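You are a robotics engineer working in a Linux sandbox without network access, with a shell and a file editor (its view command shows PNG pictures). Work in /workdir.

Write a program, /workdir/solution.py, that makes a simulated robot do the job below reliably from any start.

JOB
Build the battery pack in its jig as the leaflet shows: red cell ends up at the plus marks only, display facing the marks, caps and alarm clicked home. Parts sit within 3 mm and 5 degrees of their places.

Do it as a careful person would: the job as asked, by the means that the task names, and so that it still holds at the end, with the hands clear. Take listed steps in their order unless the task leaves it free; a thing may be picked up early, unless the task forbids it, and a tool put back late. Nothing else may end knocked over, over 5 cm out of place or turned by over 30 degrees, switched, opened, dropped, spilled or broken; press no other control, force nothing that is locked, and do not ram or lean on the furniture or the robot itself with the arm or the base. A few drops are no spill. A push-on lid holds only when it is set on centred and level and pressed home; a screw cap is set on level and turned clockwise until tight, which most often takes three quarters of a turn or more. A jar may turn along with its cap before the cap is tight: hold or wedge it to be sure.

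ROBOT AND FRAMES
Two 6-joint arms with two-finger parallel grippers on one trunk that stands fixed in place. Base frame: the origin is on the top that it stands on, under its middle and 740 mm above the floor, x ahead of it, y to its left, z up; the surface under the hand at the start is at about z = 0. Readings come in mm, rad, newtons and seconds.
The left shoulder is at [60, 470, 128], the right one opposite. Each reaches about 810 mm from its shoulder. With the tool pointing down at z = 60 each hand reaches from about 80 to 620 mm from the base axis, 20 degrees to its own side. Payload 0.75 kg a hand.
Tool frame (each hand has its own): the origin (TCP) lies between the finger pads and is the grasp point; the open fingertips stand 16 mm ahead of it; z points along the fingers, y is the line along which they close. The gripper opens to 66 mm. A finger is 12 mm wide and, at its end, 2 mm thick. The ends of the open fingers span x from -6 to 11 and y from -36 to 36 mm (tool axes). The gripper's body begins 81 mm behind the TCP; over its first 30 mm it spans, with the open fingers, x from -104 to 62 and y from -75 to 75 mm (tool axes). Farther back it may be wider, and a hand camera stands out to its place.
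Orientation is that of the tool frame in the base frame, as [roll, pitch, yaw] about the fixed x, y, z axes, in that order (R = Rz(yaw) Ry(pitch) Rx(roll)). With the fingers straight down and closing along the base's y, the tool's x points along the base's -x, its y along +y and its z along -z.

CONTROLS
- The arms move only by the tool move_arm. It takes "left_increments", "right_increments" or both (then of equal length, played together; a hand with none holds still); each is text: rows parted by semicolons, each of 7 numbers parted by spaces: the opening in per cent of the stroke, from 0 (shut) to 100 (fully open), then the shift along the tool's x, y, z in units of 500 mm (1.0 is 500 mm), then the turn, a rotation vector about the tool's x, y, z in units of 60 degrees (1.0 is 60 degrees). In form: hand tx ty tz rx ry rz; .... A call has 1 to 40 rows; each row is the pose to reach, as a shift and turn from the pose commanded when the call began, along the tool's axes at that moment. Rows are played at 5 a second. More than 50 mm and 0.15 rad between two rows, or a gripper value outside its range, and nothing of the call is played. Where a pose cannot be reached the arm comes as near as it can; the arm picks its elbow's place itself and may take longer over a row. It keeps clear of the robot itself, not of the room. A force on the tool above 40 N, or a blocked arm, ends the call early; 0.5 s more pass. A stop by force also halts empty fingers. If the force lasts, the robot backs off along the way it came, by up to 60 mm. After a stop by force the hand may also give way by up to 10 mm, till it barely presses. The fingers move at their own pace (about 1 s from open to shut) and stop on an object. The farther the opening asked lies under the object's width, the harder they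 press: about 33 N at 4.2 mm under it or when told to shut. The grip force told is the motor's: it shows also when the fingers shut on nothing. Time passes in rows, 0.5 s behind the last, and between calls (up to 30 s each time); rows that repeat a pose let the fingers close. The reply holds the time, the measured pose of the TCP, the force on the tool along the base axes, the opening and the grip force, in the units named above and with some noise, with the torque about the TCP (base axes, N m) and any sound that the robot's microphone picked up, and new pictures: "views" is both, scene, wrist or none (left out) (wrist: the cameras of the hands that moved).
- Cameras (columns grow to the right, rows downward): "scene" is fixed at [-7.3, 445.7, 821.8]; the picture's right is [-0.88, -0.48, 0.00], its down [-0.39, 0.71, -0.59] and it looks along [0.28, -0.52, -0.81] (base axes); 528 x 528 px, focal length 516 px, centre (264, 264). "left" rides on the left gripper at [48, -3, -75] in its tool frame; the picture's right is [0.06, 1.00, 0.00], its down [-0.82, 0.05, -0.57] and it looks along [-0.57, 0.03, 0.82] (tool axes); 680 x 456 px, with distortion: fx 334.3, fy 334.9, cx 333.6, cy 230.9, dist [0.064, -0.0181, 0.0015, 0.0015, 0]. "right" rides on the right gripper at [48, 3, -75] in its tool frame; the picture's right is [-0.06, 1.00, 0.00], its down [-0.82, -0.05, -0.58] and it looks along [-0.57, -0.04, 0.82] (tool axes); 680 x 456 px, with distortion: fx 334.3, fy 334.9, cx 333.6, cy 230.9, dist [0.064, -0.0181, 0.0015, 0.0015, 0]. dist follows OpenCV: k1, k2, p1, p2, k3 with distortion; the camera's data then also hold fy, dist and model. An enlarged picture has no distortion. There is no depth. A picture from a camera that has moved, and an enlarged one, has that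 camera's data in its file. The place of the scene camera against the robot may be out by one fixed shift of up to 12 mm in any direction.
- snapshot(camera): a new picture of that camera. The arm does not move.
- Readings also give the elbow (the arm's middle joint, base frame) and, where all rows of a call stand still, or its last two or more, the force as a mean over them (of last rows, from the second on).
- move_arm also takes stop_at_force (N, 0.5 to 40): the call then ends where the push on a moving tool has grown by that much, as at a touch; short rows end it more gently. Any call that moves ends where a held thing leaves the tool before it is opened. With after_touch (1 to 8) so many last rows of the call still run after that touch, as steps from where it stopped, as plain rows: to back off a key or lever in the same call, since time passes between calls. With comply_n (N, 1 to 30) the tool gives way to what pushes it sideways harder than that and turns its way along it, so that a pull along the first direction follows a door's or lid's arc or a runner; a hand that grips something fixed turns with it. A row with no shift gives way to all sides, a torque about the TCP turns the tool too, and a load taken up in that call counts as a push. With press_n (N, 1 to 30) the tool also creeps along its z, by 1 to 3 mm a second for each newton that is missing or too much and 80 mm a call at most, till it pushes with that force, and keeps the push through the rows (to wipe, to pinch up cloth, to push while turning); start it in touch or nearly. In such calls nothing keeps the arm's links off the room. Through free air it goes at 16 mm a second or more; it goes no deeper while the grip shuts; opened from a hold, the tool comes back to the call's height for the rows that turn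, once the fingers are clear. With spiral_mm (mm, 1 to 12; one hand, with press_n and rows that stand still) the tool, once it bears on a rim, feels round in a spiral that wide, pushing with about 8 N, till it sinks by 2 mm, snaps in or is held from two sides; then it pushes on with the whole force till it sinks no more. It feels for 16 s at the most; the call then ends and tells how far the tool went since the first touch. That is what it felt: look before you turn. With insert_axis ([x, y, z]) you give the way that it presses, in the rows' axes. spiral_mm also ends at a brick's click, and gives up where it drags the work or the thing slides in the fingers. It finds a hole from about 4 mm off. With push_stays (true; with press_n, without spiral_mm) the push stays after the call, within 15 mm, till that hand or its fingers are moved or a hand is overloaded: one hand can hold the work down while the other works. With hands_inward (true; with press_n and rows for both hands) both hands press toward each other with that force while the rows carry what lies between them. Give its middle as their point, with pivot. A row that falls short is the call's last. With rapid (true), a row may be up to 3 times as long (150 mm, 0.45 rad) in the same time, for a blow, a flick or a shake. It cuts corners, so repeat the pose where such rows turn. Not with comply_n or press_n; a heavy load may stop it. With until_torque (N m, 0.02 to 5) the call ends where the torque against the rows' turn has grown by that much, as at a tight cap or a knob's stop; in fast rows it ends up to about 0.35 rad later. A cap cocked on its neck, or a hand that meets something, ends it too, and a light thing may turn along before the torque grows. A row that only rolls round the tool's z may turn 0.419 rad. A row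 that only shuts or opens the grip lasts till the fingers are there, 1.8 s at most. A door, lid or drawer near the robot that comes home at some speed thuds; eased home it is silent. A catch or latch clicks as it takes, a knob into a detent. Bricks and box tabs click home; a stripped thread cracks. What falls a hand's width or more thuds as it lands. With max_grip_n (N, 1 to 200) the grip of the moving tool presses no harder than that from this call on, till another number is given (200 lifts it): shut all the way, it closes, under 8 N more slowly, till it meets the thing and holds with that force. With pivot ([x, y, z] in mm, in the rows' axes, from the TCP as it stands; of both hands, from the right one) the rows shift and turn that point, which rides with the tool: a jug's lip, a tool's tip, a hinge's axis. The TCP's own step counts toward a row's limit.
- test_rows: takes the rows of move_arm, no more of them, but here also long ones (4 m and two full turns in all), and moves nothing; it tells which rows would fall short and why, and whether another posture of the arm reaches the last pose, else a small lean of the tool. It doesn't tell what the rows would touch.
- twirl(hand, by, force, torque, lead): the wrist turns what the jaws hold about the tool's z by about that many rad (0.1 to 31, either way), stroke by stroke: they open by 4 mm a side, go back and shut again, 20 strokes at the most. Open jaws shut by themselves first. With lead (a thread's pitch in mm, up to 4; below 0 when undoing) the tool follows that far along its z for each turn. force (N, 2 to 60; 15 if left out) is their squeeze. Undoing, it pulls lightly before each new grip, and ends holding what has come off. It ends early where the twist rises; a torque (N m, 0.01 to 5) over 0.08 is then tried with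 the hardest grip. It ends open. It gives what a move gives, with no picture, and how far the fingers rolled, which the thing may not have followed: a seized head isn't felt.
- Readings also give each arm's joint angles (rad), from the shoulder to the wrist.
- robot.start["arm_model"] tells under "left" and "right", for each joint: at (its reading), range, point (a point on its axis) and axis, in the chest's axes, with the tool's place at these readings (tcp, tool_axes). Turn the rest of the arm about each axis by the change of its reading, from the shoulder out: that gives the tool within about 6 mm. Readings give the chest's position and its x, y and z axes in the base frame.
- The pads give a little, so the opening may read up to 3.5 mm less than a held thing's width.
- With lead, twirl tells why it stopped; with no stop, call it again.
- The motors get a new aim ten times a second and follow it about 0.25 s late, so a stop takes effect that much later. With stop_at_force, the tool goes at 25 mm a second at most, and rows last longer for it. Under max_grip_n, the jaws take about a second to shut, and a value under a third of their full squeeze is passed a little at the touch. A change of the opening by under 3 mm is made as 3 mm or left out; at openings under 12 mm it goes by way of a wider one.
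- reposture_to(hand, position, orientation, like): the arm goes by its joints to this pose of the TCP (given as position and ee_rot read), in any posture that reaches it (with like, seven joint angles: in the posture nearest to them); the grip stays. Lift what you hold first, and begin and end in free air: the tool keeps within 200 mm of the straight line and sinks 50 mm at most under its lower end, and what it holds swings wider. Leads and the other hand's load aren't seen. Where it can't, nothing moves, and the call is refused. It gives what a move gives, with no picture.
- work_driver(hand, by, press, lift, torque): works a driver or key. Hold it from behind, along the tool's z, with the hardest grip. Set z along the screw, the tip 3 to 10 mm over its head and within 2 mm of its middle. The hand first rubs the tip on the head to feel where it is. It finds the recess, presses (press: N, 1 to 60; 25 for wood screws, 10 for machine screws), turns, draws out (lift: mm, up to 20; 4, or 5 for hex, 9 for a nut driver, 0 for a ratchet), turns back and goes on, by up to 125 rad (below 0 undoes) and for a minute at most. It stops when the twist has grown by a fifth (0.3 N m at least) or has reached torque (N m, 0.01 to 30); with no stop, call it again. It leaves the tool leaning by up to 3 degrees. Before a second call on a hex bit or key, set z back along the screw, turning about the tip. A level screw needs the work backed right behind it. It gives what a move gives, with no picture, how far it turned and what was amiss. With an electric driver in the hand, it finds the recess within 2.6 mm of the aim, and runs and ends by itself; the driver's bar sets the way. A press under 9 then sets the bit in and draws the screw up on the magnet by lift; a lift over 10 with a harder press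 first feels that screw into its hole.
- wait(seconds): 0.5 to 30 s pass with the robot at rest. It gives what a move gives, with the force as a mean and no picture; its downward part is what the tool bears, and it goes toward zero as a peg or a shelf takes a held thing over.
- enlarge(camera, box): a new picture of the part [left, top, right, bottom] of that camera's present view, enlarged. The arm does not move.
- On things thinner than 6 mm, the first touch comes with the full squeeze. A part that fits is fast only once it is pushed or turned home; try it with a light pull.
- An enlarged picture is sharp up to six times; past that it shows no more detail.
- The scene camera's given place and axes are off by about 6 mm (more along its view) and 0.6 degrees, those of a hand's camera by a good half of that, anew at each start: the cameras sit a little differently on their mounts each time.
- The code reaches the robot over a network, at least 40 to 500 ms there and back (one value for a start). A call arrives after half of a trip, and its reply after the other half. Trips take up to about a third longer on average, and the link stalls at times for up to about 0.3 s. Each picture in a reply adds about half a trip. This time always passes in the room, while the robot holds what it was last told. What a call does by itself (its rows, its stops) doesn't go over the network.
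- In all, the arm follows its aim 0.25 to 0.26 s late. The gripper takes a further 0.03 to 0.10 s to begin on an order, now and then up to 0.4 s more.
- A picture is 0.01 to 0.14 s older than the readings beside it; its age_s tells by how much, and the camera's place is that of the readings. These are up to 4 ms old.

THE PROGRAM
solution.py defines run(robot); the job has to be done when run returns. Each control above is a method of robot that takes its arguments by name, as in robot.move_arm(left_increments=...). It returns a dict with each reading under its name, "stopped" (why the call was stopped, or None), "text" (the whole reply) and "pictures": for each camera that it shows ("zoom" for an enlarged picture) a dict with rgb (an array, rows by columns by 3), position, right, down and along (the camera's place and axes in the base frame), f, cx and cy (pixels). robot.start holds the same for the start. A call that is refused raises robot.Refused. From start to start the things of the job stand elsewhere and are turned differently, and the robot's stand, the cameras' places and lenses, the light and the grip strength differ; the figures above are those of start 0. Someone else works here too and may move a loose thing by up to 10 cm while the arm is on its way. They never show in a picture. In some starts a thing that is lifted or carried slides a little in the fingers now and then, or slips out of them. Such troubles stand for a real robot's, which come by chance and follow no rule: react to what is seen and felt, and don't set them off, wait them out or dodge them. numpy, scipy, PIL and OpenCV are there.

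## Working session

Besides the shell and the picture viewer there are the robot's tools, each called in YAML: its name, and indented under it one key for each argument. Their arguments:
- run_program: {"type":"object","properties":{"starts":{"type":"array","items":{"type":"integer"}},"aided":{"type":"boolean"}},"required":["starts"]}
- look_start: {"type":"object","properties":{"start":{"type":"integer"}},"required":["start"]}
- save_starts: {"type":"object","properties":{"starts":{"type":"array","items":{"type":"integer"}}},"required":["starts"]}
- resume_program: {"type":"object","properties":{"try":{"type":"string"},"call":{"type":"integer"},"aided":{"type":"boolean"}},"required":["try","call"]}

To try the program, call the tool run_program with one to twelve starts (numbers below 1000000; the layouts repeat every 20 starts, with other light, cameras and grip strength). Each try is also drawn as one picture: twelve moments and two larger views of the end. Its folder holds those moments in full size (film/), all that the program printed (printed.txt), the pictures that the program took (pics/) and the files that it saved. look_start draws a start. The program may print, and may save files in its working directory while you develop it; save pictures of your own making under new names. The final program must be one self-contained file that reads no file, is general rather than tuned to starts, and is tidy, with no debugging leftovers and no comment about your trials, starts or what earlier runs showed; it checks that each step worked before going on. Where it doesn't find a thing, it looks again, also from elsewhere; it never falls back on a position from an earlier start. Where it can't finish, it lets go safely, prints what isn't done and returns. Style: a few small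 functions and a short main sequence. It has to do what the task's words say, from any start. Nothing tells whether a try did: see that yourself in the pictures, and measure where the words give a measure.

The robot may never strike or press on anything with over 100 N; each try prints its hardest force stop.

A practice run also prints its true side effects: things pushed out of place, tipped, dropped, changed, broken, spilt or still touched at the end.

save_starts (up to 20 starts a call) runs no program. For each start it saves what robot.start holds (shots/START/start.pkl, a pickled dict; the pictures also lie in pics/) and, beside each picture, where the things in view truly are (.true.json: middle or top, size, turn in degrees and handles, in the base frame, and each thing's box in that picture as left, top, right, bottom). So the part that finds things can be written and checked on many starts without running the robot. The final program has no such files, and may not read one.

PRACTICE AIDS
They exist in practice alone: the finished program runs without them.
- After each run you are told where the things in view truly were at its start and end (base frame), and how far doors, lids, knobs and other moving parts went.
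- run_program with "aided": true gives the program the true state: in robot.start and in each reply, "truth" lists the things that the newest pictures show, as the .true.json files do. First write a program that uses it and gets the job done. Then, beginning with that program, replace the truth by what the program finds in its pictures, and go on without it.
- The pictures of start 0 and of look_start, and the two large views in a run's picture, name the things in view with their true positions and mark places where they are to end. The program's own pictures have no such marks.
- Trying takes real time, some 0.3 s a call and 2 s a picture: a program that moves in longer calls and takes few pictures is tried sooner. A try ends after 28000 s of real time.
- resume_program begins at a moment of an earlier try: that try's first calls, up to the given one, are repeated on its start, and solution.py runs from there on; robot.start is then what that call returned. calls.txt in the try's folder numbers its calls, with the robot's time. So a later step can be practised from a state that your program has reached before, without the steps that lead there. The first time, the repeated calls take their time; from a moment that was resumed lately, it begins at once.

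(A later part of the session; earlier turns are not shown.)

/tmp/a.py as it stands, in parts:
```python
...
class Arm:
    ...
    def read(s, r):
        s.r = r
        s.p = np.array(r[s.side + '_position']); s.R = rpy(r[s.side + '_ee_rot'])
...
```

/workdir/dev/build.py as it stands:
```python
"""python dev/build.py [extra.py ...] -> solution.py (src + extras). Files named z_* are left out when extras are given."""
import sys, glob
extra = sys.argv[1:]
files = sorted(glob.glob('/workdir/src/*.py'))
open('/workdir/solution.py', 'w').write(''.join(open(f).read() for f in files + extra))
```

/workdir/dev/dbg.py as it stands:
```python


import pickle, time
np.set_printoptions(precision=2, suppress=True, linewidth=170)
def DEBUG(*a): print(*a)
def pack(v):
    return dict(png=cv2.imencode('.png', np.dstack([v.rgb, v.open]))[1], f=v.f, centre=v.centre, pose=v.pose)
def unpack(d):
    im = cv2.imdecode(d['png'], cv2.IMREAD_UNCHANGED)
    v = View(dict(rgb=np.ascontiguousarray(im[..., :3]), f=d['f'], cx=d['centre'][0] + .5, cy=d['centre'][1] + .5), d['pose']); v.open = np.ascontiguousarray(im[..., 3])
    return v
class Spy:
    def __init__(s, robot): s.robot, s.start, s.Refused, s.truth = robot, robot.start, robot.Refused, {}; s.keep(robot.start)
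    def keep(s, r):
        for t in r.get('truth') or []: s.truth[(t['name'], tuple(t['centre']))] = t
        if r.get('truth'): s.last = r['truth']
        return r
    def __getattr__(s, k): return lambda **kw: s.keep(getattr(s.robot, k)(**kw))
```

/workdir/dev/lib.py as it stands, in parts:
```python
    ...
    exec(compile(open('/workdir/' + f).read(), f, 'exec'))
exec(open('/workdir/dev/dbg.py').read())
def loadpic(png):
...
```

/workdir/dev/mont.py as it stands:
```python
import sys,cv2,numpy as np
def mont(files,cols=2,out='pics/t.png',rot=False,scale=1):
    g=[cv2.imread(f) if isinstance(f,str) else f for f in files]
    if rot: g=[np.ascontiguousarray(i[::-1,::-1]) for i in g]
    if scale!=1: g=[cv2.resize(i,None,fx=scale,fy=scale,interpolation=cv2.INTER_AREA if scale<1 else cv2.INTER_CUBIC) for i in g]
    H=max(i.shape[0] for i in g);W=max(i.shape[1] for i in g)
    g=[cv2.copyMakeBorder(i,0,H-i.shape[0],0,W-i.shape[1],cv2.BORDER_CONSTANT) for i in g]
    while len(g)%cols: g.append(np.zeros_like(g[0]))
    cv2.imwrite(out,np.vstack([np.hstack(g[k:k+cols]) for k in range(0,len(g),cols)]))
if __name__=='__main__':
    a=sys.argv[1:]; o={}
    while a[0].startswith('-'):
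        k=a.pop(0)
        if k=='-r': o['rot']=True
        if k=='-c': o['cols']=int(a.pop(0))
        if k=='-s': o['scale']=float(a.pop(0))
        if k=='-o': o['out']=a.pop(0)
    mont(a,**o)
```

View /workdir/pics/t.png

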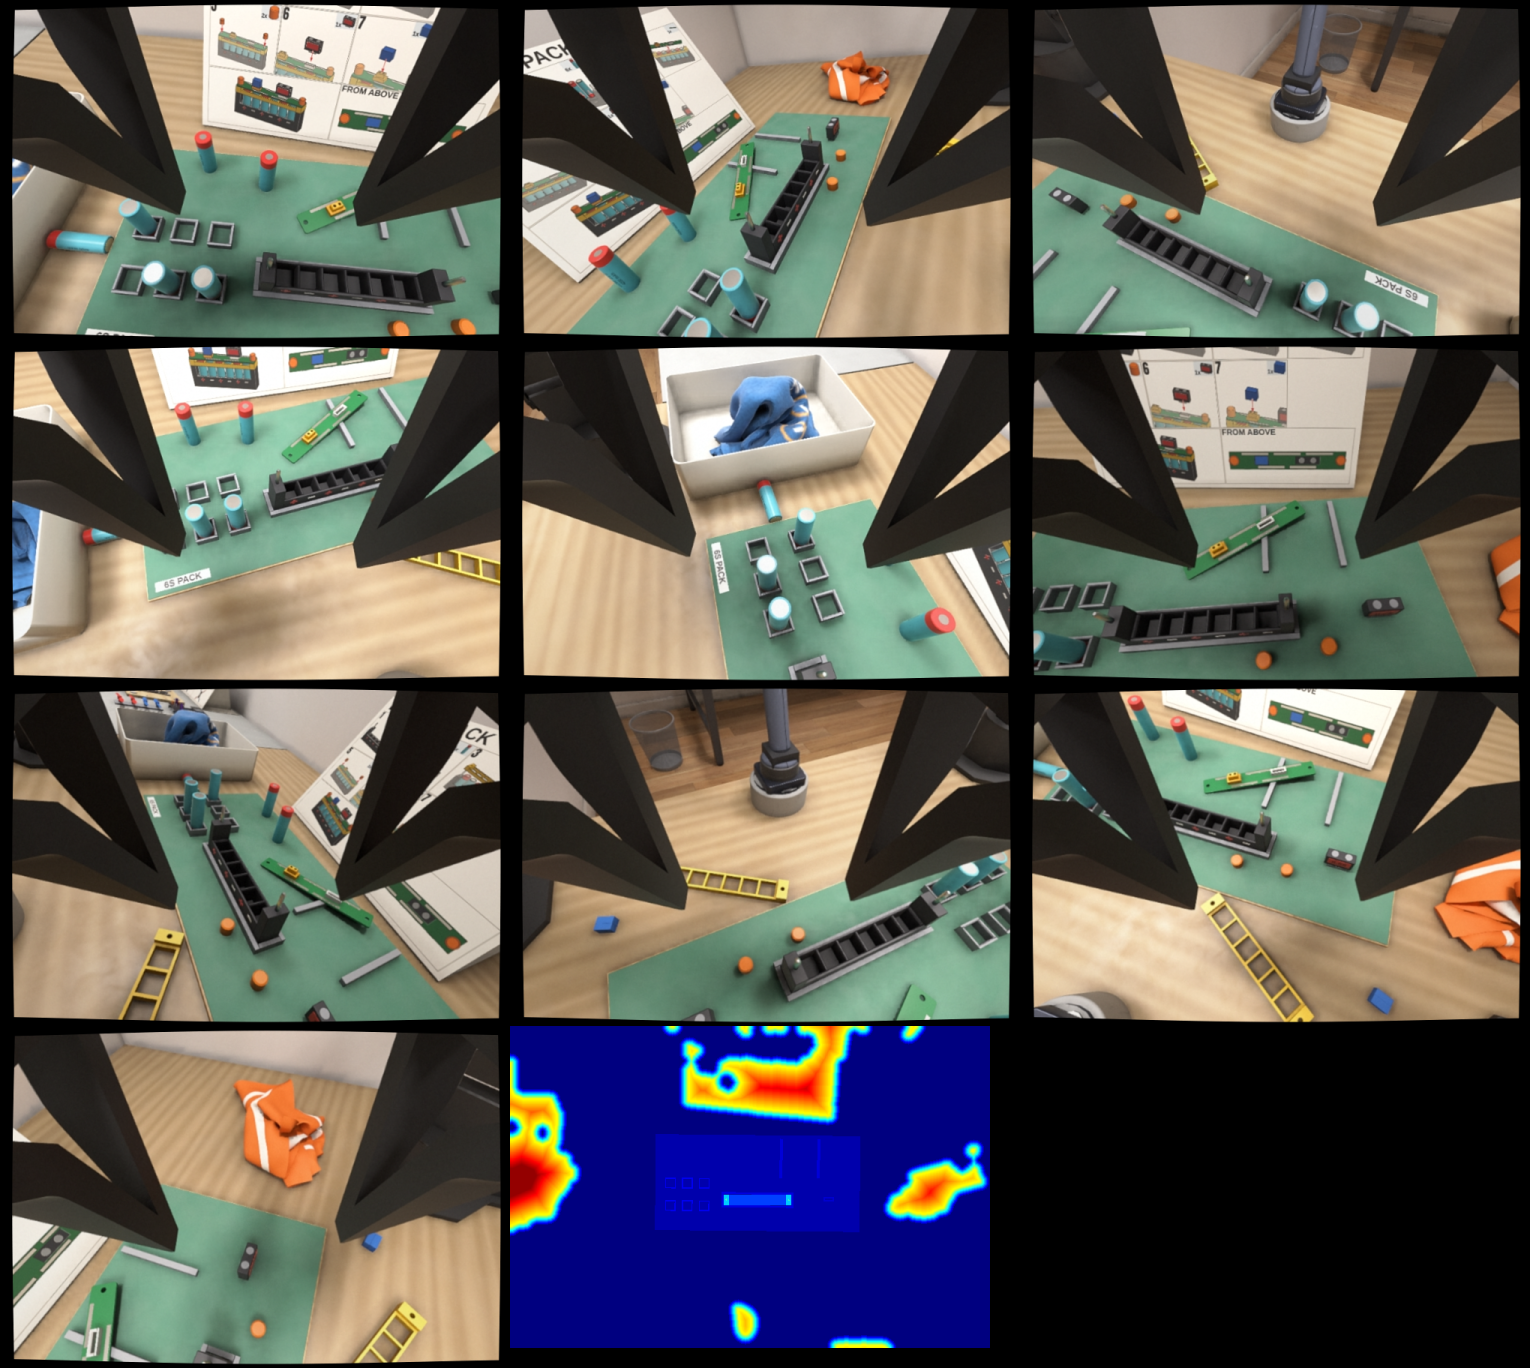

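View /workdir/pics/u.png

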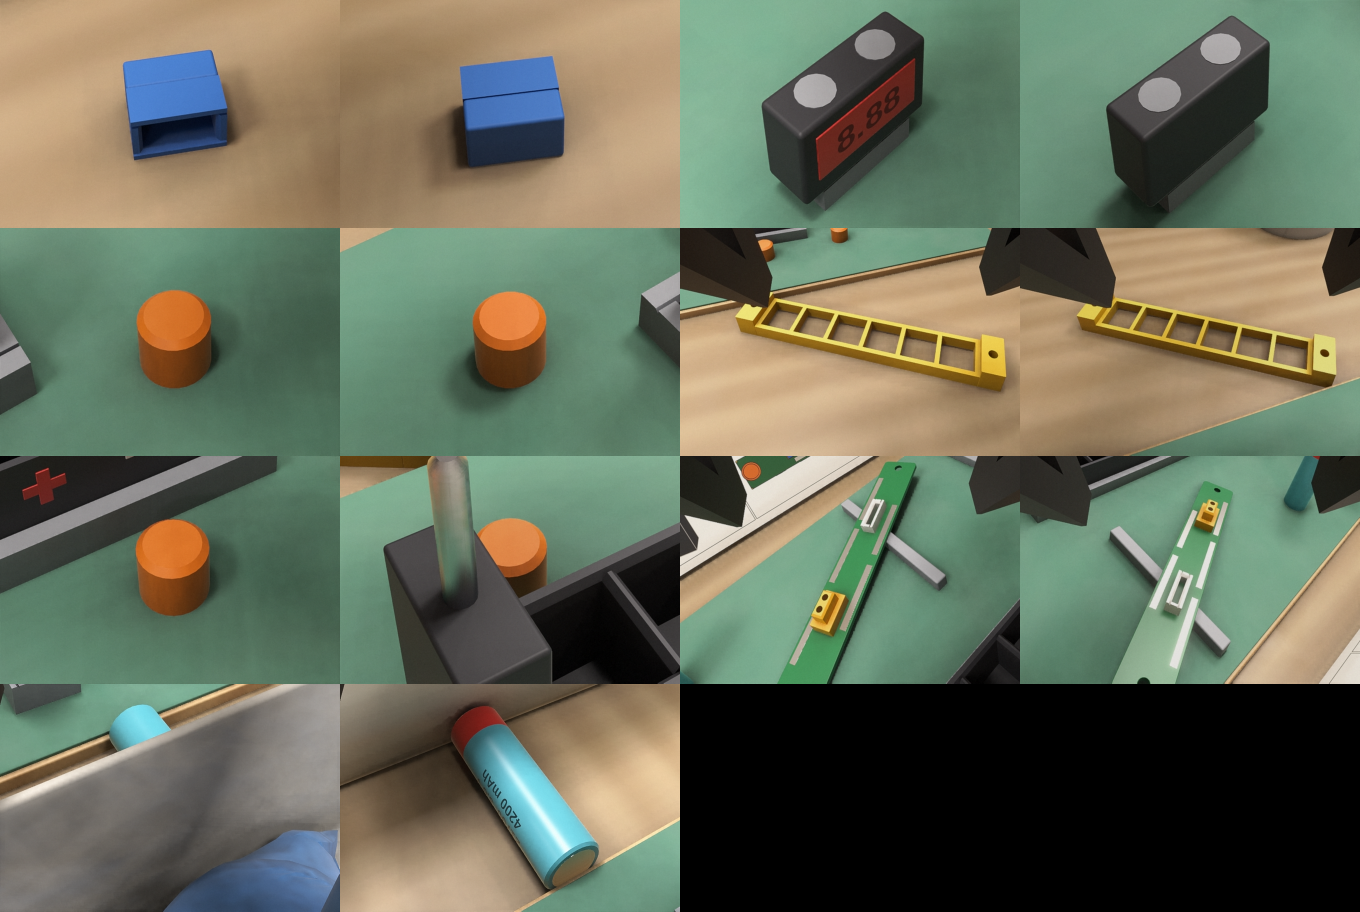

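```bash
cd /workdir; python - <<'E'
s=open('dev/dbg.py').read()
s=s.replace("def DEBUG(*a): print(*a)","""def DEBUG(*a):
    if globals().get('OFFLINE'): return print(*a)
    with open('debug.txt', 'a') as f: print(*a, file=f)""")
open('dev/dbg.py','w').write(s)
E
sed -i '1a OFFLINE=True' dev/lib.py; python dev/build.py dev/dbg.py dev/x2.py
```

```text
(no output)
```

run_program:
  starts: [21,3,47,69,10,32,13,54,39]
  aided: true

```text
start 21: the program ran to its end; ended at 236 s after 86 calls; force stops 0; side effects: none; picture: runs/012_start21/film.png
truly, at the start (base frame, mm): battery cell middle [298.0, 274.0, 35.0], turned 23.0 degrees; battery cell middle [265.0, 117.0, 44.0], turned -65.0 degrees; battery cell middle [427.0, 174.0, 44.0], turned -16.0 degrees; battery cell middle [265.0, 162.0, 44.0], turned -15.0 degrees; battery cell middle [389.0, 146.0, 44.0], turned -94.0 degrees; battery cell middle [325.0, 207.0, 44.0], turned 35.0 degrees; cell spacer middle [307.0, -304.0, 15.0], turned 176.0 degrees; contact board middle [423.0, -137.0, 27.0], turned -90.0 degrees; lock cap middle [91.0, -157.0, 7.0], turned -120.0 degrees; lock cap middle [88.0, -92.0, 7.0], turned 106.0 degrees; socket cap middle [128.0, -249.0, 7.0], turned -11.0 degrees; voltage alarm middle [265.0, -183.0, 16.0], turned 60.0 degrees; cell case middle [282.0, -25.0, 52.0], turned -90.0 degrees; green project board middle [327.0, -25.0, 12.0], turned -90.0 degrees; battery pack leaflet middle [589.0, -48.0, 133.0], turned -94.0 degrees; blue club t-shirt middle [342.0, 426.0, 39.0], its own corners (two of the hem, then the upper outer ends) [[346.0, 507.0, 6.0], [365.0, 431.0, 5.0], [243.0, 410.0, 5.0], [415.0, 487.0, 7.0]], the middle of its top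 edge [289.0, 334.0, 6.0], 17% lying open
truly, at the end (base frame, mm): battery cell middle [298.0, 274.0, 35.0], turned 23.0 degrees; battery cell middle [265.0, 117.0, 44.0], turned -65.0 degrees; battery cell middle [427.0, 174.0, 44.0], turned -16.0 degrees; battery cell middle [265.0, 162.0, 44.0], turned -15.0 degrees; battery cell middle [389.0, 146.0, 44.0], turned -94.0 degrees; battery cell middle [325.0, 207.0, 44.0], turned 35.0 degrees; cell spacer middle [307.0, -304.0, 15.0], turned 176.0 degrees; contact board middle [423.0, -137.0, 27.0], turned -90.0 degrees; lock cap middle [91.0, -157.0, 7.0], turned -120.0 degrees; lock cap middle [88.0, -92.0, 7.0], turned 106.0 degrees; socket cap middle [128.0, -249.0, 7.0], turned -11.0 degrees; cell case middle [282.0, -25.0, 52.0], turned -90.0 degrees; green project board middle [327.0, -25.0, 12.0], turned -90.0 degrees; blue club t-shirt middle [342.0, 426.0, 39.0], its own corners (two of the hem, then the upper outer ends) [[346.0, 507.0, 6.0], [365.0, 431.0, 5.0], [243.0, 410.0, 5.0], [415.0, 487.0, 7.0]], the middle of its top edge [289.0, 334.0, 6.0], 17% lying open; shirt tub middle [332.0, 435.0, 43.0], turned -180.0 degrees; landing pad middle [308.0, -463.0, 24.0], its own corners [[316.0, -469.0, 1.0], [233.0, -375.0, 10.0], [296.0, -412.0, 90.0], [411.0, -577.0, 1.0]], 19% lying open

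start 3: the program ran to its end; ended at 220 s after 88 calls; force stops 0; side effects: none; picture: runs/012_start3/film.png
truly, at the start (base frame, mm): battery cell middle [252.0, 245.0, 44.0], turned -25.0 degrees; battery cell middle [265.0, 117.0, 44.0], turned -65.0 degrees; battery cell middle [325.0, 162.0, 44.0], turned -40.0 degrees; battery cell middle [265.0, 162.0, 44.0], turned -15.0 degrees; battery cell middle [371.0, 71.0, 44.0], turned -175.0 degrees; battery cell middle [325.0, 207.0, 44.0], turned 35.0 degrees; cell spacer middle [347.0, -228.0, 21.0], turned 102.0 degrees; contact board middle [380.0, -43.0, 24.0], turned 50.0 degrees; lock cap middle [204.0, -172.0, 16.0], turned 28.0 degrees; lock cap middle [81.0, -166.0, 7.0], turned -24.0 degrees; socket cap middle [222.0, -233.0, 16.0], turned -122.0 degrees; voltage alarm middle [310.0, -197.0, 16.0], turned -78.0 degrees; cell case middle [282.0, -25.0, 52.0], turned -90.0 degrees; green project board middle [327.0, -25.0, 12.0], turned -90.0 degrees; battery pack leaflet middle [593.0, -37.0, 133.0], turned -84.0 degrees; blue club t-shirt middle [342.0, 426.0, 39.0], its own corners (two of the hem, then the upper outer ends) [[346.0, 507.0, 6.0], [365.0, 431.0, 5.0], [243.0, 410.0, 5.0], [415.0, 487.0, 7.0]], the middle of its top edge [289.0, 334.0, 6.0], 17% lying open
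truly, at the end (base frame, mm): battery cell middle [252.0, 245.0, 44.0], turned -25.0 degrees; battery cell middle [265.0, 117.0, 44.0], turned -65.0 degrees; battery cell middle [325.0, 162.0, 44.0], turned -40.0 degrees; battery cell middle [265.0, 162.0, 44.0], turned -15.0 degrees; battery cell middle [371.0, 71.0, 44.0], turned -175.0 degrees; battery cell middle [325.0, 207.0, 44.0], turned 35.0 degrees; cell spacer middle [347.0, -228.0, 21.0], turned 102.0 degrees; contact board middle [380.0, -43.0, 24.0], turned 50.0 degrees; lock cap middle [204.0, -172.0, 16.0], turned 28.0 degrees; lock cap middle [81.0, -166.0, 7.0], turned -24.0 degrees; socket cap middle [222.0, -233.0, 16.0], turned -122.0 degrees; voltage alarm middle [310.0, -197.0, 16.0], turned -78.0 degrees; battery pack leaflet middle [593.0, -37.0, 133.0], turned -84.0 degrees; green project board middle [327.0, -25.0, 12.0], turned -90.0 degrees; cell case middle [282.0, -25.0, 52.0], turned -90.0 degrees; blue club t-shirt middle [342.0, 426.0, 39.0], its own corners (two of the hem, then the upper outer ends) [[346.0, 507.0, 6.0], [365.0, 431.0, 5.0], [243.0, 410.0, 5.0], [415.0, 487.0, 7.0]], the middle of its top edge [289.0, 334.0, 6.0], 17% lying open

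start 47: the program ran to its end; ended at 216 s after 88 calls; force stops 0; side effects: none; picture: runs/012_start47/film.png
truly, at the start (base frame, mm): battery cell middle [80.0, 246.0, 35.0], turned -116.0 degrees; battery cell middle [265.0, 117.0, 44.0], turned -65.0 degrees; battery cell middle [325.0, 162.0, 44.0], turned -40.0 degrees; battery cell middle [265.0, 162.0, 44.0], turned -15.0 degrees; battery cell middle [312.0, 91.0, 44.0], turned 16.0 degrees; battery cell middle [325.0, 207.0, 44.0], turned 35.0 degrees; cell spacer middle [384.0, 110.0, 17.0], turned -97.0 degrees; contact board middle [423.0, -137.0, 27.0], turned -90.0 degrees; socket cap middle [257.0, -246.0, 16.0], turned -70.0 degrees; voltage alarm middle [274.0, -181.0, 16.0], turned 26.0 degrees; cell case middle [282.0, -25.0, 52.0], turned -90.0 degrees; green project board middle [327.0, -25.0, 12.0], turned -90.0 degrees; blue club t-shirt middle [342.0, 426.0, 39.0], its own corners (two of the hem, then the upper outer ends) [[347.0, 507.0, 6.0], [365.0, 431.0, 5.0], [244.0, 410.0, 5.0], [415.0, 487.0, 7.0]], the middle of its top edge [289.0, 334.0, 6.0], 17% lying open; battery pack leaflet middle [576.0, -7.0, 133.0], turned -89.0 degrees; shirt tub middle [332.0, 435.0, 43.0], turned 180.0 degrees
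truly, at the end (base frame, mm): battery cell middle [80.0, 246.0, 35.0], turned -116.0 degrees; battery cell middle [265.0, 117.0, 44.0], turned -65.0 degrees; battery cell middle [325.0, 162.0, 44.0], turned -40.0 degrees; battery cell middle [265.0, 162.0, 44.0], turned -15.0 degrees; battery cell middle [312.0, 91.0, 44.0], turned 16.0 degrees; battery cell middle [325.0, 207.0, 44.0], turned 35.0 degrees; cell spacer middle [384.0, 110.0, 17.0], turned -97.0 degrees; contact board middle [423.0, -137.0, 27.0], turned -90.0 degrees; socket cap middle [257.0, -246.0, 16.0], turned -70.0 degrees; voltage alarm middle [274.0, -181.0, 16.0], turned 26.0 degrees; cell case middle [282.0, -25.0, 52.0], turned -90.0 degrees; green project board middle [327.0, -25.0, 12.0], turned -90.0 degrees; battery pack leaflet middle [576.0, -7.0, 133.0], turned -89.0 degrees; landing pad middle [307.0, -463.0, 24.0], its own corners [[316.0, -469.0, 1.0], [233.0, -375.0, 10.0], [296.0, -412.0, 90.0], [411.0, -577.0, 1.0]], 19% lying open; blue club t-shirt middle [342.0, 426.0, 39.0], its own corners (two of the hem, then the upper outer ends) [[347.0, 507.0, 6.0], [365.0, 431.0, 5.0], [244.0, 410.0, 5.0], [415.0, 487.0, 7.0]], the middle of its top edge [289.0, 334.0, 6.0], 17% lying open; shirt tub middle [332.0, 435.0, 43.0], turned 180.0 degrees

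start 69: the program ran to its end; ended at 224 s after 86 calls; force stops 0; side effects: none; picture: runs/012_start69/film.png
truly, at the start (base frame, mm): battery cell middle [134.0, 56.0, 35.0], turned 102.0 degrees; battery cell middle [265.0, 117.0, 44.0], turned -65.0 degrees; battery cell middle [325.0, 162.0, 44.0], turned -40.0 degrees; battery cell middle [265.0, 162.0, 44.0], turned -15.0 degrees; battery cell middle [360.0, 105.0, 44.0], turned 121.0 degrees; battery cell middle [325.0, 207.0, 44.0], turned 35.0 degrees; cell spacer middle [132.0, -145.0, 8.0], turned 57.0 degrees; contact board middle [385.0, -24.0, 23.0], turned -80.0 degrees; lock cap middle [252.0, -182.0, 16.0], turned -73.0 degrees; lock cap middle [257.0, -229.0, 16.0], turned -147.0 degrees; socket cap middle [33.0, -264.0, 7.0], turned 13.0 degrees; voltage alarm middle [316.0, -247.0, 16.0], turned -73.0 degrees; cell case middle [282.0, -25.0, 52.0], turned -90.0 degrees; green project board middle [327.0, -25.0, 12.0], turned -90.0 degrees; battery pack leaflet middle [571.0, -29.0, 133.0], turned -91.0 degrees; blue club t-shirt middle [342.0, 426.0, 39.0], its own corners (two of the hem, then the upper outer ends) [[347.0, 507.0, 6.0], [365.0, 431.0, 5.0], [244.0, 410.0, 5.0], [415.0, 487.0, 7.0]], the middle of its top edge [289.0, 334.0, 6.0], 17% lying open
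truly, at the end (base frame, mm): battery cell middle [134.0, 56.0, 35.0], turned 102.0 degrees; battery cell middle [265.0, 117.0, 44.0], turned -65.0 degrees; battery cell middle [325.0, 162.0, 44.0], turned -40.0 degrees; battery cell middle [265.0, 162.0, 44.0], turned -15.0 degrees; battery cell middle [360.0, 105.0, 44.0], turned 121.0 degrees; battery cell middle [325.0, 207.0, 44.0], turned 35.0 degrees; cell spacer middle [132.0, -145.0, 8.0], turned 57.0 degrees; contact board middle [385.0, -24.0, 23.0], turned -80.0 degrees; lock cap middle [252.0, -182.0, 16.0], turned -73.0 degrees; lock cap middle [257.0, -229.0, 16.0], turned -147.0 degrees; socket cap middle [33.0, -264.0, 7.0], turned 13.0 degrees; voltage alarm middle [316.0, -247.0, 16.0], turned -73.0 degrees; battery pack leaflet middle [571.0, -29.0, 133.0], turned -91.0 degrees; green project board middle [327.0, -25.0, 12.0], turned -90.0 degrees; cell case middle [282.0, -25.0, 52.0], turned -90.0 degrees; blue club t-shirt middle [342.0, 426.0, 39.0], its own corners (two of the hem, then the upper outer ends) [[347.0, 507.0, 6.0], [365.0, 431.0, 5.0], [244.0, 410.0, 5.0], [415.0, 487.0, 7.0]], the middle of its top edge [289.0, 334.0, 6.0], 17% lying open

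start 10: the program ran to its end; ended at 228 s after 91 calls; force stops 0; side effects: none; picture: runs/012_start10/film.png
truly, at the start (base frame, mm): battery cell middle [206.0, 217.0, 44.0], turned 25.0 degrees; battery cell middle [265.0, 117.0, 44.0], turned -65.0 degrees; battery cell middle [325.0, 162.0, 44.0], turned -40.0 degrees; battery cell middle [265.0, 162.0, 44.0], turned -15.0 degrees; battery cell middle [325.0, 117.0, 44.0], turned 10.0 degrees; battery cell middle [325.0, 207.0, 44.0], turned 35.0 degrees; cell spacer middle [398.0, 130.0, 17.0], turned 97.0 degrees; contact board middle [347.0, -71.0, 26.0], turned -103.0 degrees; lock cap middle [171.0, -58.0, 7.0], turned 138.0 degrees; lock cap middle [210.0, -140.0, 16.0], turned -85.0 degrees; socket cap middle [145.0, -177.0, 7.0], turned 38.0 degrees; voltage alarm middle [246.0, -123.0, 16.0], turned -73.0 degrees; cell case middle [282.0, -25.0, 52.0], turned -90.0 degrees; green project board middle [327.0, -25.0, 12.0], turned -90.0 degrees; battery pack leaflet middle [565.0, -5.0, 133.0], turned -90.0 degrees; blue club t-shirt middle [342.0, 426.0, 39.0], its own corners (two of the hem, then the upper outer ends) [[347.0, 507.0, 6.0], [365.0, 431.0, 5.0], [244.0, 410.0, 5.0], [415.0, 487.0, 7.0]], the middle of its top edge [289.0, 334.0, 6.0], 17% lying open
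truly, at the end (base frame, mm): battery cell middle [206.0, 217.0, 44.0], turned 25.0 degrees; battery cell middle [265.0, 117.0, 44.0], turned -65.0 degrees; battery cell middle [325.0, 162.0, 44.0], turned -40.0 degrees; battery cell middle [265.0, 162.0, 44.0], turned -15.0 degrees; battery cell middle [325.0, 117.0, 44.0], turned 10.0 degrees; battery cell middle [325.0, 207.0, 44.0], turned 35.0 degrees; cell spacer middle [398.0, 130.0, 17.0], turned 97.0 degrees; contact board middle [347.0, -71.0, 26.0], turned -103.0 degrees; lock cap middle [171.0, -58.0, 7.0], turned 138.0 degrees; lock cap middle [210.0, -140.0, 16.0], turned -85.0 degrees; socket cap middle [145.0, -177.0, 7.0], turned 38.0 degrees; voltage alarm middle [246.0, -123.0, 16.0], turned -73.0 degrees; cell case middle [282.0, -25.0, 52.0], turned -90.0 degrees; green project board middle [327.0, -25.0, 12.0], turned -90.0 degrees; battery pack leaflet middle [565.0, -5.0, 133.0], turned -90.0 degrees; landing pad middle [307.0, -463.0, 24.0], its own corners [[316.0, -469.0, 1.0], [233.0, -375.0, 10.0], [296.0, -412.0, 90.0], [411.0, -577.0, 1.0]], 19% lying open

start 32: the program ran to its end; ended at 216 s after 89 calls; force stops 0; side effects: none; picture: runs/012_start32/film.png
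truly, at the start (base frame, mm): battery cell middle [153.0, 154.0, 35.0], turned 153.0 degrees; battery cell middle [265.0, 67.0, 44.0], turned -65.0 degrees; battery cell middle [393.0, 99.0, 44.0], turned -73.0 degrees; battery cell middle [265.0, 112.0, 44.0], turned -15.0 degrees; battery cell middle [394.0, 60.0, 44.0], turned 97.0 degrees; battery cell middle [325.0, 157.0, 44.0], turned 35.0 degrees; cell spacer middle [363.0, -187.0, 26.0], turned -90.0 degrees; contact board middle [302.0, -367.0, 14.0], turned 171.0 degrees; lock cap middle [209.0, -152.0, 16.0], turned -19.0 degrees; lock cap middle [163.0, -216.0, 7.0], turned -14.0 degrees; socket cap middle [113.0, -210.0, 7.0], turned -73.0 degrees; voltage alarm middle [315.0, -199.0, 16.0], turned 3.0 degrees; cell case middle [282.0, -75.0, 52.0], turned -90.0 degrees; green project board middle [327.0, -75.0, 12.0], turned -90.0 degrees; blue club t-shirt middle [342.0, 376.0, 39.0], its own corners (two of the hem, then the upper outer ends) [[346.0, 457.0, 6.0], [365.0, 381.0, 5.0], [244.0, 360.0, 5.0], [415.0, 437.0, 7.0]], the middle of its top edge [289.0, 284.0, 6.0], 17% lying open; shirt tub middle [332.0, 385.0, 43.0], turned -180.0 degrees
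truly, at the end (base frame, mm): battery cell middle [153.0, 154.0, 35.0], turned 153.0 degrees; battery cell middle [265.0, 67.0, 44.0], turned -65.0 degrees; battery cell middle [393.0, 99.0, 44.0], turned -73.0 degrees; battery cell middle [265.0, 112.0, 44.0], turned -15.0 degrees; battery cell middle [394.0, 60.0, 44.0], turned 97.0 degrees; battery cell middle [325.0, 157.0, 44.0], turned 35.0 degrees; cell spacer middle [363.0, -187.0, 26.0], turned -90.0 degrees; contact board middle [302.0, -367.0, 14.0], turned 171.0 degrees; lock cap middle [209.0, -152.0, 16.0], turned -19.0 degrees; lock cap middle [163.0, -216.0, 7.0], turned -14.0 degrees; socket cap middle [113.0, -210.0, 7.0], turned -73.0 degrees; voltage alarm middle [315.0, -199.0, 16.0], turned 3.0 degrees; cell case middle [282.0, -75.0, 52.0], turned -90.0 degrees; green project board middle [327.0, -75.0, 12.0], turned -90.0 degrees; blue club t-shirt middle [342.0, 376.0, 39.0], its own corners (two of the hem, then the upper outer ends) [[346.0, 457.0, 6.0], [365.0, 381.0, 5.0], [244.0, 360.0, 5.0], [415.0, 437.0, 7.0]], the middle of its top edge [289.0, 284.0, 6.0], 17% lying open; shirt tub middle [332.0, 385.0, 43.0], turned -180.0 degrees

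start 13: the program ran to its end; ended at 233 s after 85 calls; force stops 0; side effects: none; picture: runs/012_start13/film.png
truly, at the start (base frame, mm): battery cell middle [143.0, 281.0, 35.0], turned -43.0 degrees; battery cell middle [265.0, 117.0, 44.0], turned -65.0 degrees; battery cell middle [325.0, 162.0, 44.0], turned -40.0 degrees; battery cell middle [265.0, 162.0, 44.0], turned -15.0 degrees; battery cell middle [325.0, 117.0, 44.0], turned 10.0 degrees; battery cell middle [325.0, 207.0, 44.0], turned 35.0 degrees; cell spacer middle [374.0, -195.0, 26.0], turned -92.0 degrees; contact board middle [423.0, -137.0, 27.0], turned -90.0 degrees; lock cap middle [105.0, -25.0, 7.0], turned -85.0 degrees; lock cap middle [187.0, -189.0, 8.0], turned 83.0 degrees; socket cap middle [205.0, -274.0, 16.0], turned -173.0 degrees; voltage alarm middle [256.0, -210.0, 16.0], turned 90.0 degrees; cell case middle [282.0, -25.0, 52.0], turned -90.0 degrees; green project board middle [327.0, -25.0, 12.0], turned -90.0 degrees; battery pack leaflet middle [594.0, -21.0, 133.0], turned -89.0 degrees; blue club t-shirt middle [342.0, 426.0, 39.0], its own corners (two of the hem, then the upper outer ends) [[346.0, 507.0, 6.0], [365.0, 431.0, 5.0], [243.0, 410.0, 5.0], [415.0, 487.0, 7.0]], the middle of its top edge [289.0, 334.0, 6.0], 17% lying open
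truly, at the end (base frame, mm): battery cell middle [265.0, 117.0, 44.0], turned -65.0 degrees; battery cell middle [325.0, 162.0, 44.0], turned -40.0 degrees; battery cell middle [265.0, 162.0, 44.0], turned -15.0 degrees; battery cell middle [325.0, 117.0, 44.0], turned 10.0 degrees; battery cell middle [325.0, 207.0, 44.0], turned 35.0 degrees; cell spacer middle [374.0, -195.0, 26.0], turned -92.0 degrees; contact board middle [423.0, -137.0, 27.0], turned -90.0 degrees; lock cap middle [105.0, -25.0, 7.0], turned -85.0 degrees; lock cap middle [187.0, -189.0, 8.0], turned 83.0 degrees; socket cap middle [205.0, -274.0, 16.0], turned -173.0 degrees; voltage alarm middle [256.0, -210.0, 16.0], turned 90.0 degrees; cell case middle [282.0, -25.0, 52.0], turned -90.0 degrees; green project board middle [327.0, -25.0, 12.0], turned -90.0 degrees; blue club t-shirt middle [342.0, 426.0, 39.0], its own corners (two of the hem, then the upper outer ends) [[346.0, 507.0, 6.0], [365.0, 431.0, 5.0], [243.0, 410.0, 5.0], [415.0, 487.0, 7.0]], the middle of its top edge [289.0, 334.0, 6.0], 17% lying open; shirt tub middle [332.0, 435.0, 43.0], turned -180.0 degrees; battery pack leaflet middle [594.0, -21.0, 133.0], turned -89.0 degrees

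start 54: the program ran to its end; ended at 214 s after 90 calls; force stops 0; side effects: none; picture: runs/012_start54/film.png
truly, at the start (base frame, mm): battery cell middle [162.0, 154.0, 35.0], turned 178.0 degrees; battery cell middle [265.0, 117.0, 44.0], turned -65.0 degrees; battery cell middle [325.0, 162.0, 44.0], turned -40.0 degrees; battery cell middle [265.0, 162.0, 44.0], turned -15.0 degrees; battery cell middle [350.0, 108.0, 44.0], turned 55.0 degrees; battery cell middle [325.0, 207.0, 44.0], turned 35.0 degrees; cell spacer middle [186.0, -30.0, 15.0], turned 107.0 degrees; contact board middle [423.0, -137.0, 27.0], turned -90.0 degrees; lock cap middle [100.0, -67.0, 7.0], turned 23.0 degrees; lock cap middle [13.0, -104.0, 7.0], turned -117.0 degrees; socket cap middle [192.0, -257.0, 12.0], turned -180.0 degrees; voltage alarm middle [285.0, -215.0, 25.0], turned -90.0 degrees; cell case middle [282.0, -25.0, 52.0], turned -90.0 degrees; green project board middle [327.0, -25.0, 12.0], turned -90.0 degrees; blue club t-shirt middle [342.0, 426.0, 39.0], its own corners (two of the hem, then the upper outer ends) [[346.0, 507.0, 6.0], [365.0, 431.0, 5.0], [243.0, 410.0, 5.0], [415.0, 487.0, 7.0]], the middle of its top edge [289.0, 334.0, 6.0], 17% lying open; shirt tub middle [332.0, 435.0, 43.0], turned -180.0 degrees
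truly, at the end (base frame, mm): battery cell middle [162.0, 154.0, 35.0], turned 178.0 degrees; battery cell middle [265.0, 117.0, 44.0], turned -65.0 degrees; battery cell middle [325.0, 162.0, 44.0], turned -40.0 degrees; battery cell middle [265.0, 162.0, 44.0], turned -15.0 degrees; battery cell middle [350.0, 108.0, 44.0], turned 55.0 degrees; battery cell middle [325.0, 207.0, 44.0], turned 35.0 degrees; cell spacer middle [182.0, -38.0, 14.0], turned 104.0 degrees; contact board middle [423.0, -137.0, 27.0], turned -90.0 degrees; lock cap middle [100.0, -67.0, 7.0], turned 23.0 degrees; lock cap middle [13.0, -104.0, 7.0], turned -117.0 degrees; socket cap middle [192.0, -257.0, 12.0], turned -180.0 degrees; voltage alarm middle [285.0, -215.0, 25.0], turned -90.0 degrees; cell case middle [282.0, -25.0, 57.0], turned -90.0 degrees; green project board middle [327.0, -25.0, 12.0], turned -90.0 degrees; blue club t-shirt middle [342.0, 426.0, 39.0], its own corners (two of the hem, then the upper outer ends) [[346.0, 507.0, 6.0], [365.0, 431.0, 5.0], [243.0, 410.0, 5.0], [415.0, 487.0, 7.0]], the middle of its top edge [289.0, 334.0, 6.0], 17% lying open; shirt tub middle [332.0, 435.0, 43.0], turned -180.0 degrees

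start 39: the program ran to its end; ended at 214 s after 88 calls; force stops 0; side effects: none; picture: runs/012_start39/film.png
truly, at the start (base frame, mm): battery cell middle [204.0, 280.0, 35.0], turned -91.0 degrees; battery cell middle [265.0, 117.0, 44.0], turned -65.0 degrees; battery cell middle [325.0, 162.0, 44.0], turned -40.0 degrees; battery cell middle [265.0, 162.0, 44.0], turned -15.0 degrees; battery cell middle [325.0, 117.0, 44.0], turned 10.0 degrees; battery cell middle [325.0, 207.0, 44.0], turned 35.0 degrees; cell spacer middle [205.0, -28.0, 17.0], turned -97.0 degrees; contact board middle [381.0, 68.0, 18.0], turned -99.0 degrees; lock cap middle [117.0, -144.0, 7.0], turned 34.0 degrees; lock cap middle [265.0, -229.0, 16.0], turned 13.0 degrees; socket cap middle [147.0, -283.0, 7.0], turned 22.0 degrees; voltage alarm middle [307.0, -228.0, 16.0], turned -106.0 degrees; cell case middle [282.0, -25.0, 52.0], turned -90.0 degrees; green project board middle [327.0, -25.0, 12.0], turned -90.0 degrees; battery pack leaflet middle [583.0, 0.0, 133.0], turned -88.0 degrees; blue club t-shirt middle [342.0, 426.0, 39.0], its own corners (two of the hem, then the upper outer ends) [[347.0, 507.0, 6.0], [365.0, 431.0, 5.0], [244.0, 410.0, 5.0], [415.0, 487.0, 7.0]], the middle of its top edge [289.0, 334.0, 6.0], 17% lying open
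truly, at the end (base frame, mm): battery cell middle [204.0, 280.0, 35.0], turned -91.0 degrees; battery cell middle [265.0, 117.0, 44.0], turned -65.0 degrees; battery cell middle [325.0, 162.0, 44.0], turned -40.0 degrees; battery cell middle [265.0, 162.0, 44.0], turned -15.0 degrees; battery cell middle [325.0, 117.0, 44.0], turned 10.0 degrees; battery cell middle [325.0, 207.0, 44.0], turned 35.0 degrees; cell spacer middle [205.0, -28.0, 17.0], turned -97.0 degrees; contact board middle [381.0, 68.0, 18.0], turned -99.0 degrees; lock cap middle [117.0, -144.0, 7.0], turned 34.0 degrees; lock cap middle [265.0, -229.0, 16.0], turned 13.0 degrees; socket cap middle [147.0, -283.0, 7.0], turned 22.0 degrees; voltage alarm middle [307.0, -228.0, 16.0], turned -106.0 degrees; cell case middle [282.0, -25.0, 52.0], turned -90.0 degrees; green project board middle [327.0, -25.0, 12.0], turned -90.0 degrees; landing pad middle [307.0, -463.0, 24.0], its own corners [[316.0, -469.0, 1.0], [233.0, -375.0, 10.0], [296.0, -412.0, 90.0], [411.0, -577.0, 1.0]], 19% lying open; battery pack leaflet middle [583.0, 0.0, 133.0], turned -88.0 degrees
```

```bash
cd /workdir; cat runs/012_start*/debug.txt | awk '{print $3}' | sort -n | head -5 | xargs; cat runs/012_start54/debug.txt; ls runs/012_start54 runs/012_start54/film;  cat > /tmp/t.py <<'E'
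exec(open('/workdir/dev/lib.py').read())
d=pickle.load(open('runs/012_start54/data.pkl','rb'))
mont([unpack(v).rgb[::-1,::-1,::-1] for c in d['close'] for v in c['views']],cols=4,out='pics/u.png',scale=0.5)
E
python /tmp/t.py
```

```text
0.47 0.49 0.49 0.49 0.49
left share 0.49 [-2.4   2.32  3.04 -0.28 -3.25  2.51] [18.02 24.42 27.38  3.02  4.39  4.08]
left share 0.60 [ 3.85 -3.33  1.01 -0.09 -0.19 -0.22] [4.28 5.81 3.42 0.77 0.6  0.7 ]
left share 0.59 [-0.98 -3.62 -2.33 -0.52 -0.04  0.11] [3.66 3.98 2.73 0.92 0.75 0.57]
left share 0.58 [ 0.02  1.1  -1.36  0.16 -0.34 -0.16] [1.52 1.62 1.42 0.38 0.41 0.31]
left share 0.51 [ 0.11 -0.99 -0.64 -0.22 -0.05  0.05] [1.77 1.55 1.32 0.36 0.34 0.26]
right share 0.58 [-2.82  2.97  5.67 -0.23 -0.69  0.92] [18.18 22.37 24.86  3.14  4.28  4.07]
right share 0.58 [-4.68 -4.26 -0.07  0.03  0.36  0.58] [4.36 5.27 3.77 0.81 0.61 0.68]
right share 0.60 [ 3.04 -1.32 -1.64  0.08  0.26  0.24] [3.52 4.   2.66 0.96 0.73 0.57]
right share 0.67 [-0.72  0.81 -2.07  0.27  0.33  0.12] [1.5  1.62 1.42 0.38 0.41 0.3 ]
right share 0.54 [ 1.88 -0.5   0.05 -0.3   0.06  0.05] [1.75 1.53 1.31 0.36 0.34 0.26]
runs/012_start54:
calls.txt
data.pkl
debug.txt
film
film.png
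pics
printed.txt
solution.py

runs/012_start54/film:
00_0s.png
01_12s.png
02_34s.png
03_45s.png
04_64s.png
05_78s.png
06_103s.png
07_116s.png
08_141s.png
09_162s.png
10_197s.png
11_214s.png
```

View /workdir/runs/012_start54/film.png

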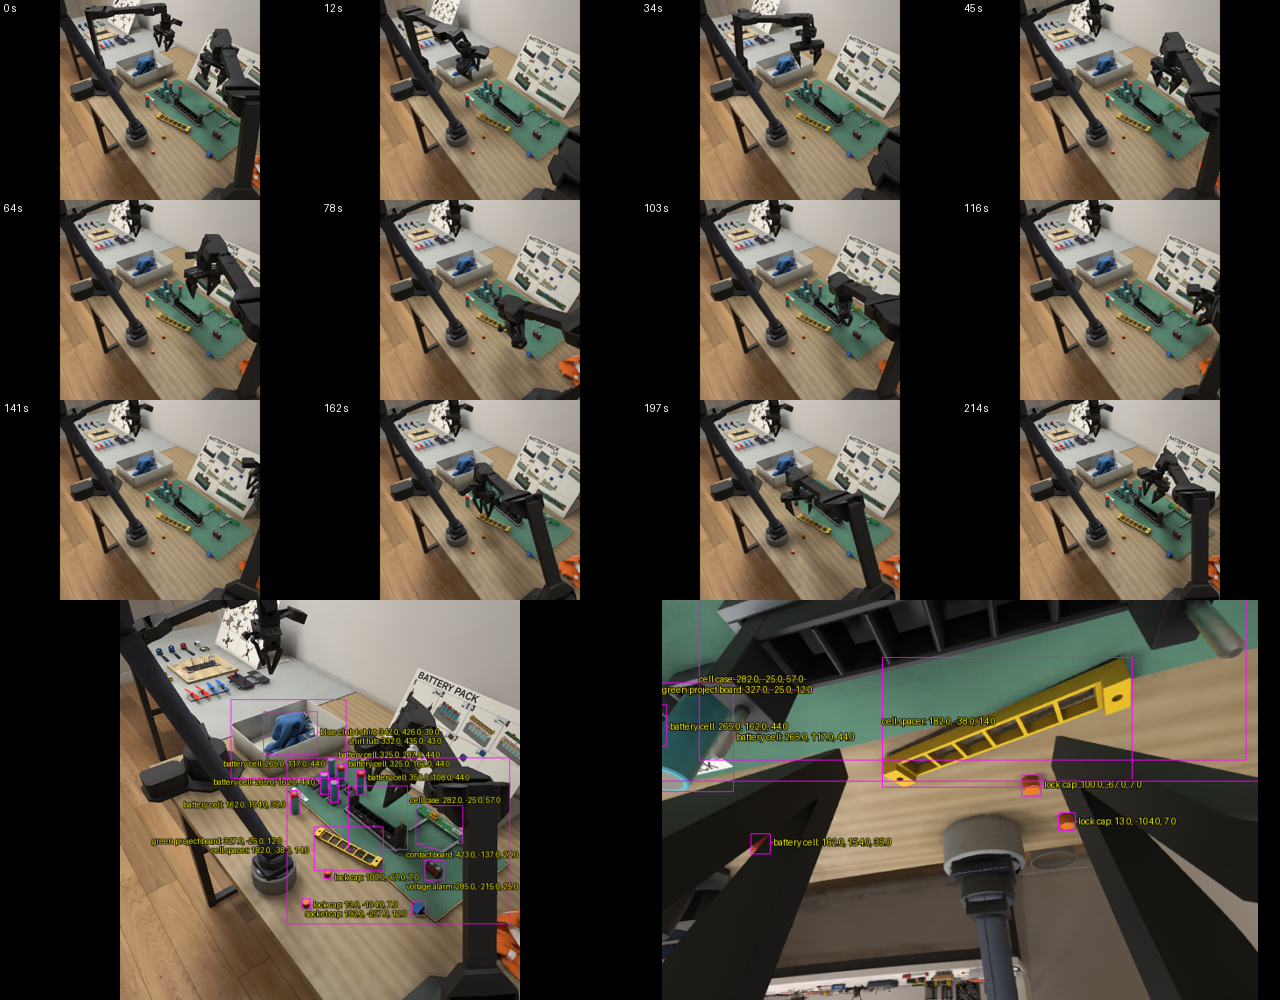

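```bash
cd /workdir; ls runs/012_start54/pics/*.png | tail -32 | xargs -n1 basename | xargs; tail -22 runs/012_start54/calls.txt | xargs; python dev/mont.py -r -c 3 -s 0.65 -o pics/t.png $(ls runs/012_start54/pics/*right.png | tail -6)
```

```text
012_left.png 016_left.png 019_left.png 025_right.png 029_right.png 033_right.png 037_right.png 040_right.png 042_right.png 043_zoom.png 049_right.png 050_zoom.png 056_right.png 057_zoom.png 063_right.png 064_zoom.png 069_right.png 070_zoom.png 077_right.png 078_zoom.png 084_right.png 085_zoom.png 090_right.png 091_zoom.png 096_right.png 097_zoom.png 102_right.png 103_zoom.png 109_right.png 110_zoom.png 115_right.png 116_zoom.png
69 165.5 s enlarge 70 166.9 s move_arm 71 171.2 s move_arm 72 175.2 s move_arm 73 176.1 s move_arm 74 176.3 s enlarge 75 180.1 s move_arm 76 184.3 s move_arm 77 185.8 s move_arm 78 186.6 s move_arm 79 186.8 s enlarge 80 188.1 s move_arm 81 192.4 s move_arm 82 196.6 s move_arm 83 200.3 s move_arm 84 201.1 s move_arm 85 201.3 s enlarge 86 205.9 s move_arm 87 210.1 s move_arm 88 212.4 s move_arm 89 213.3 s move_arm 90 213.5 s enlarge
```

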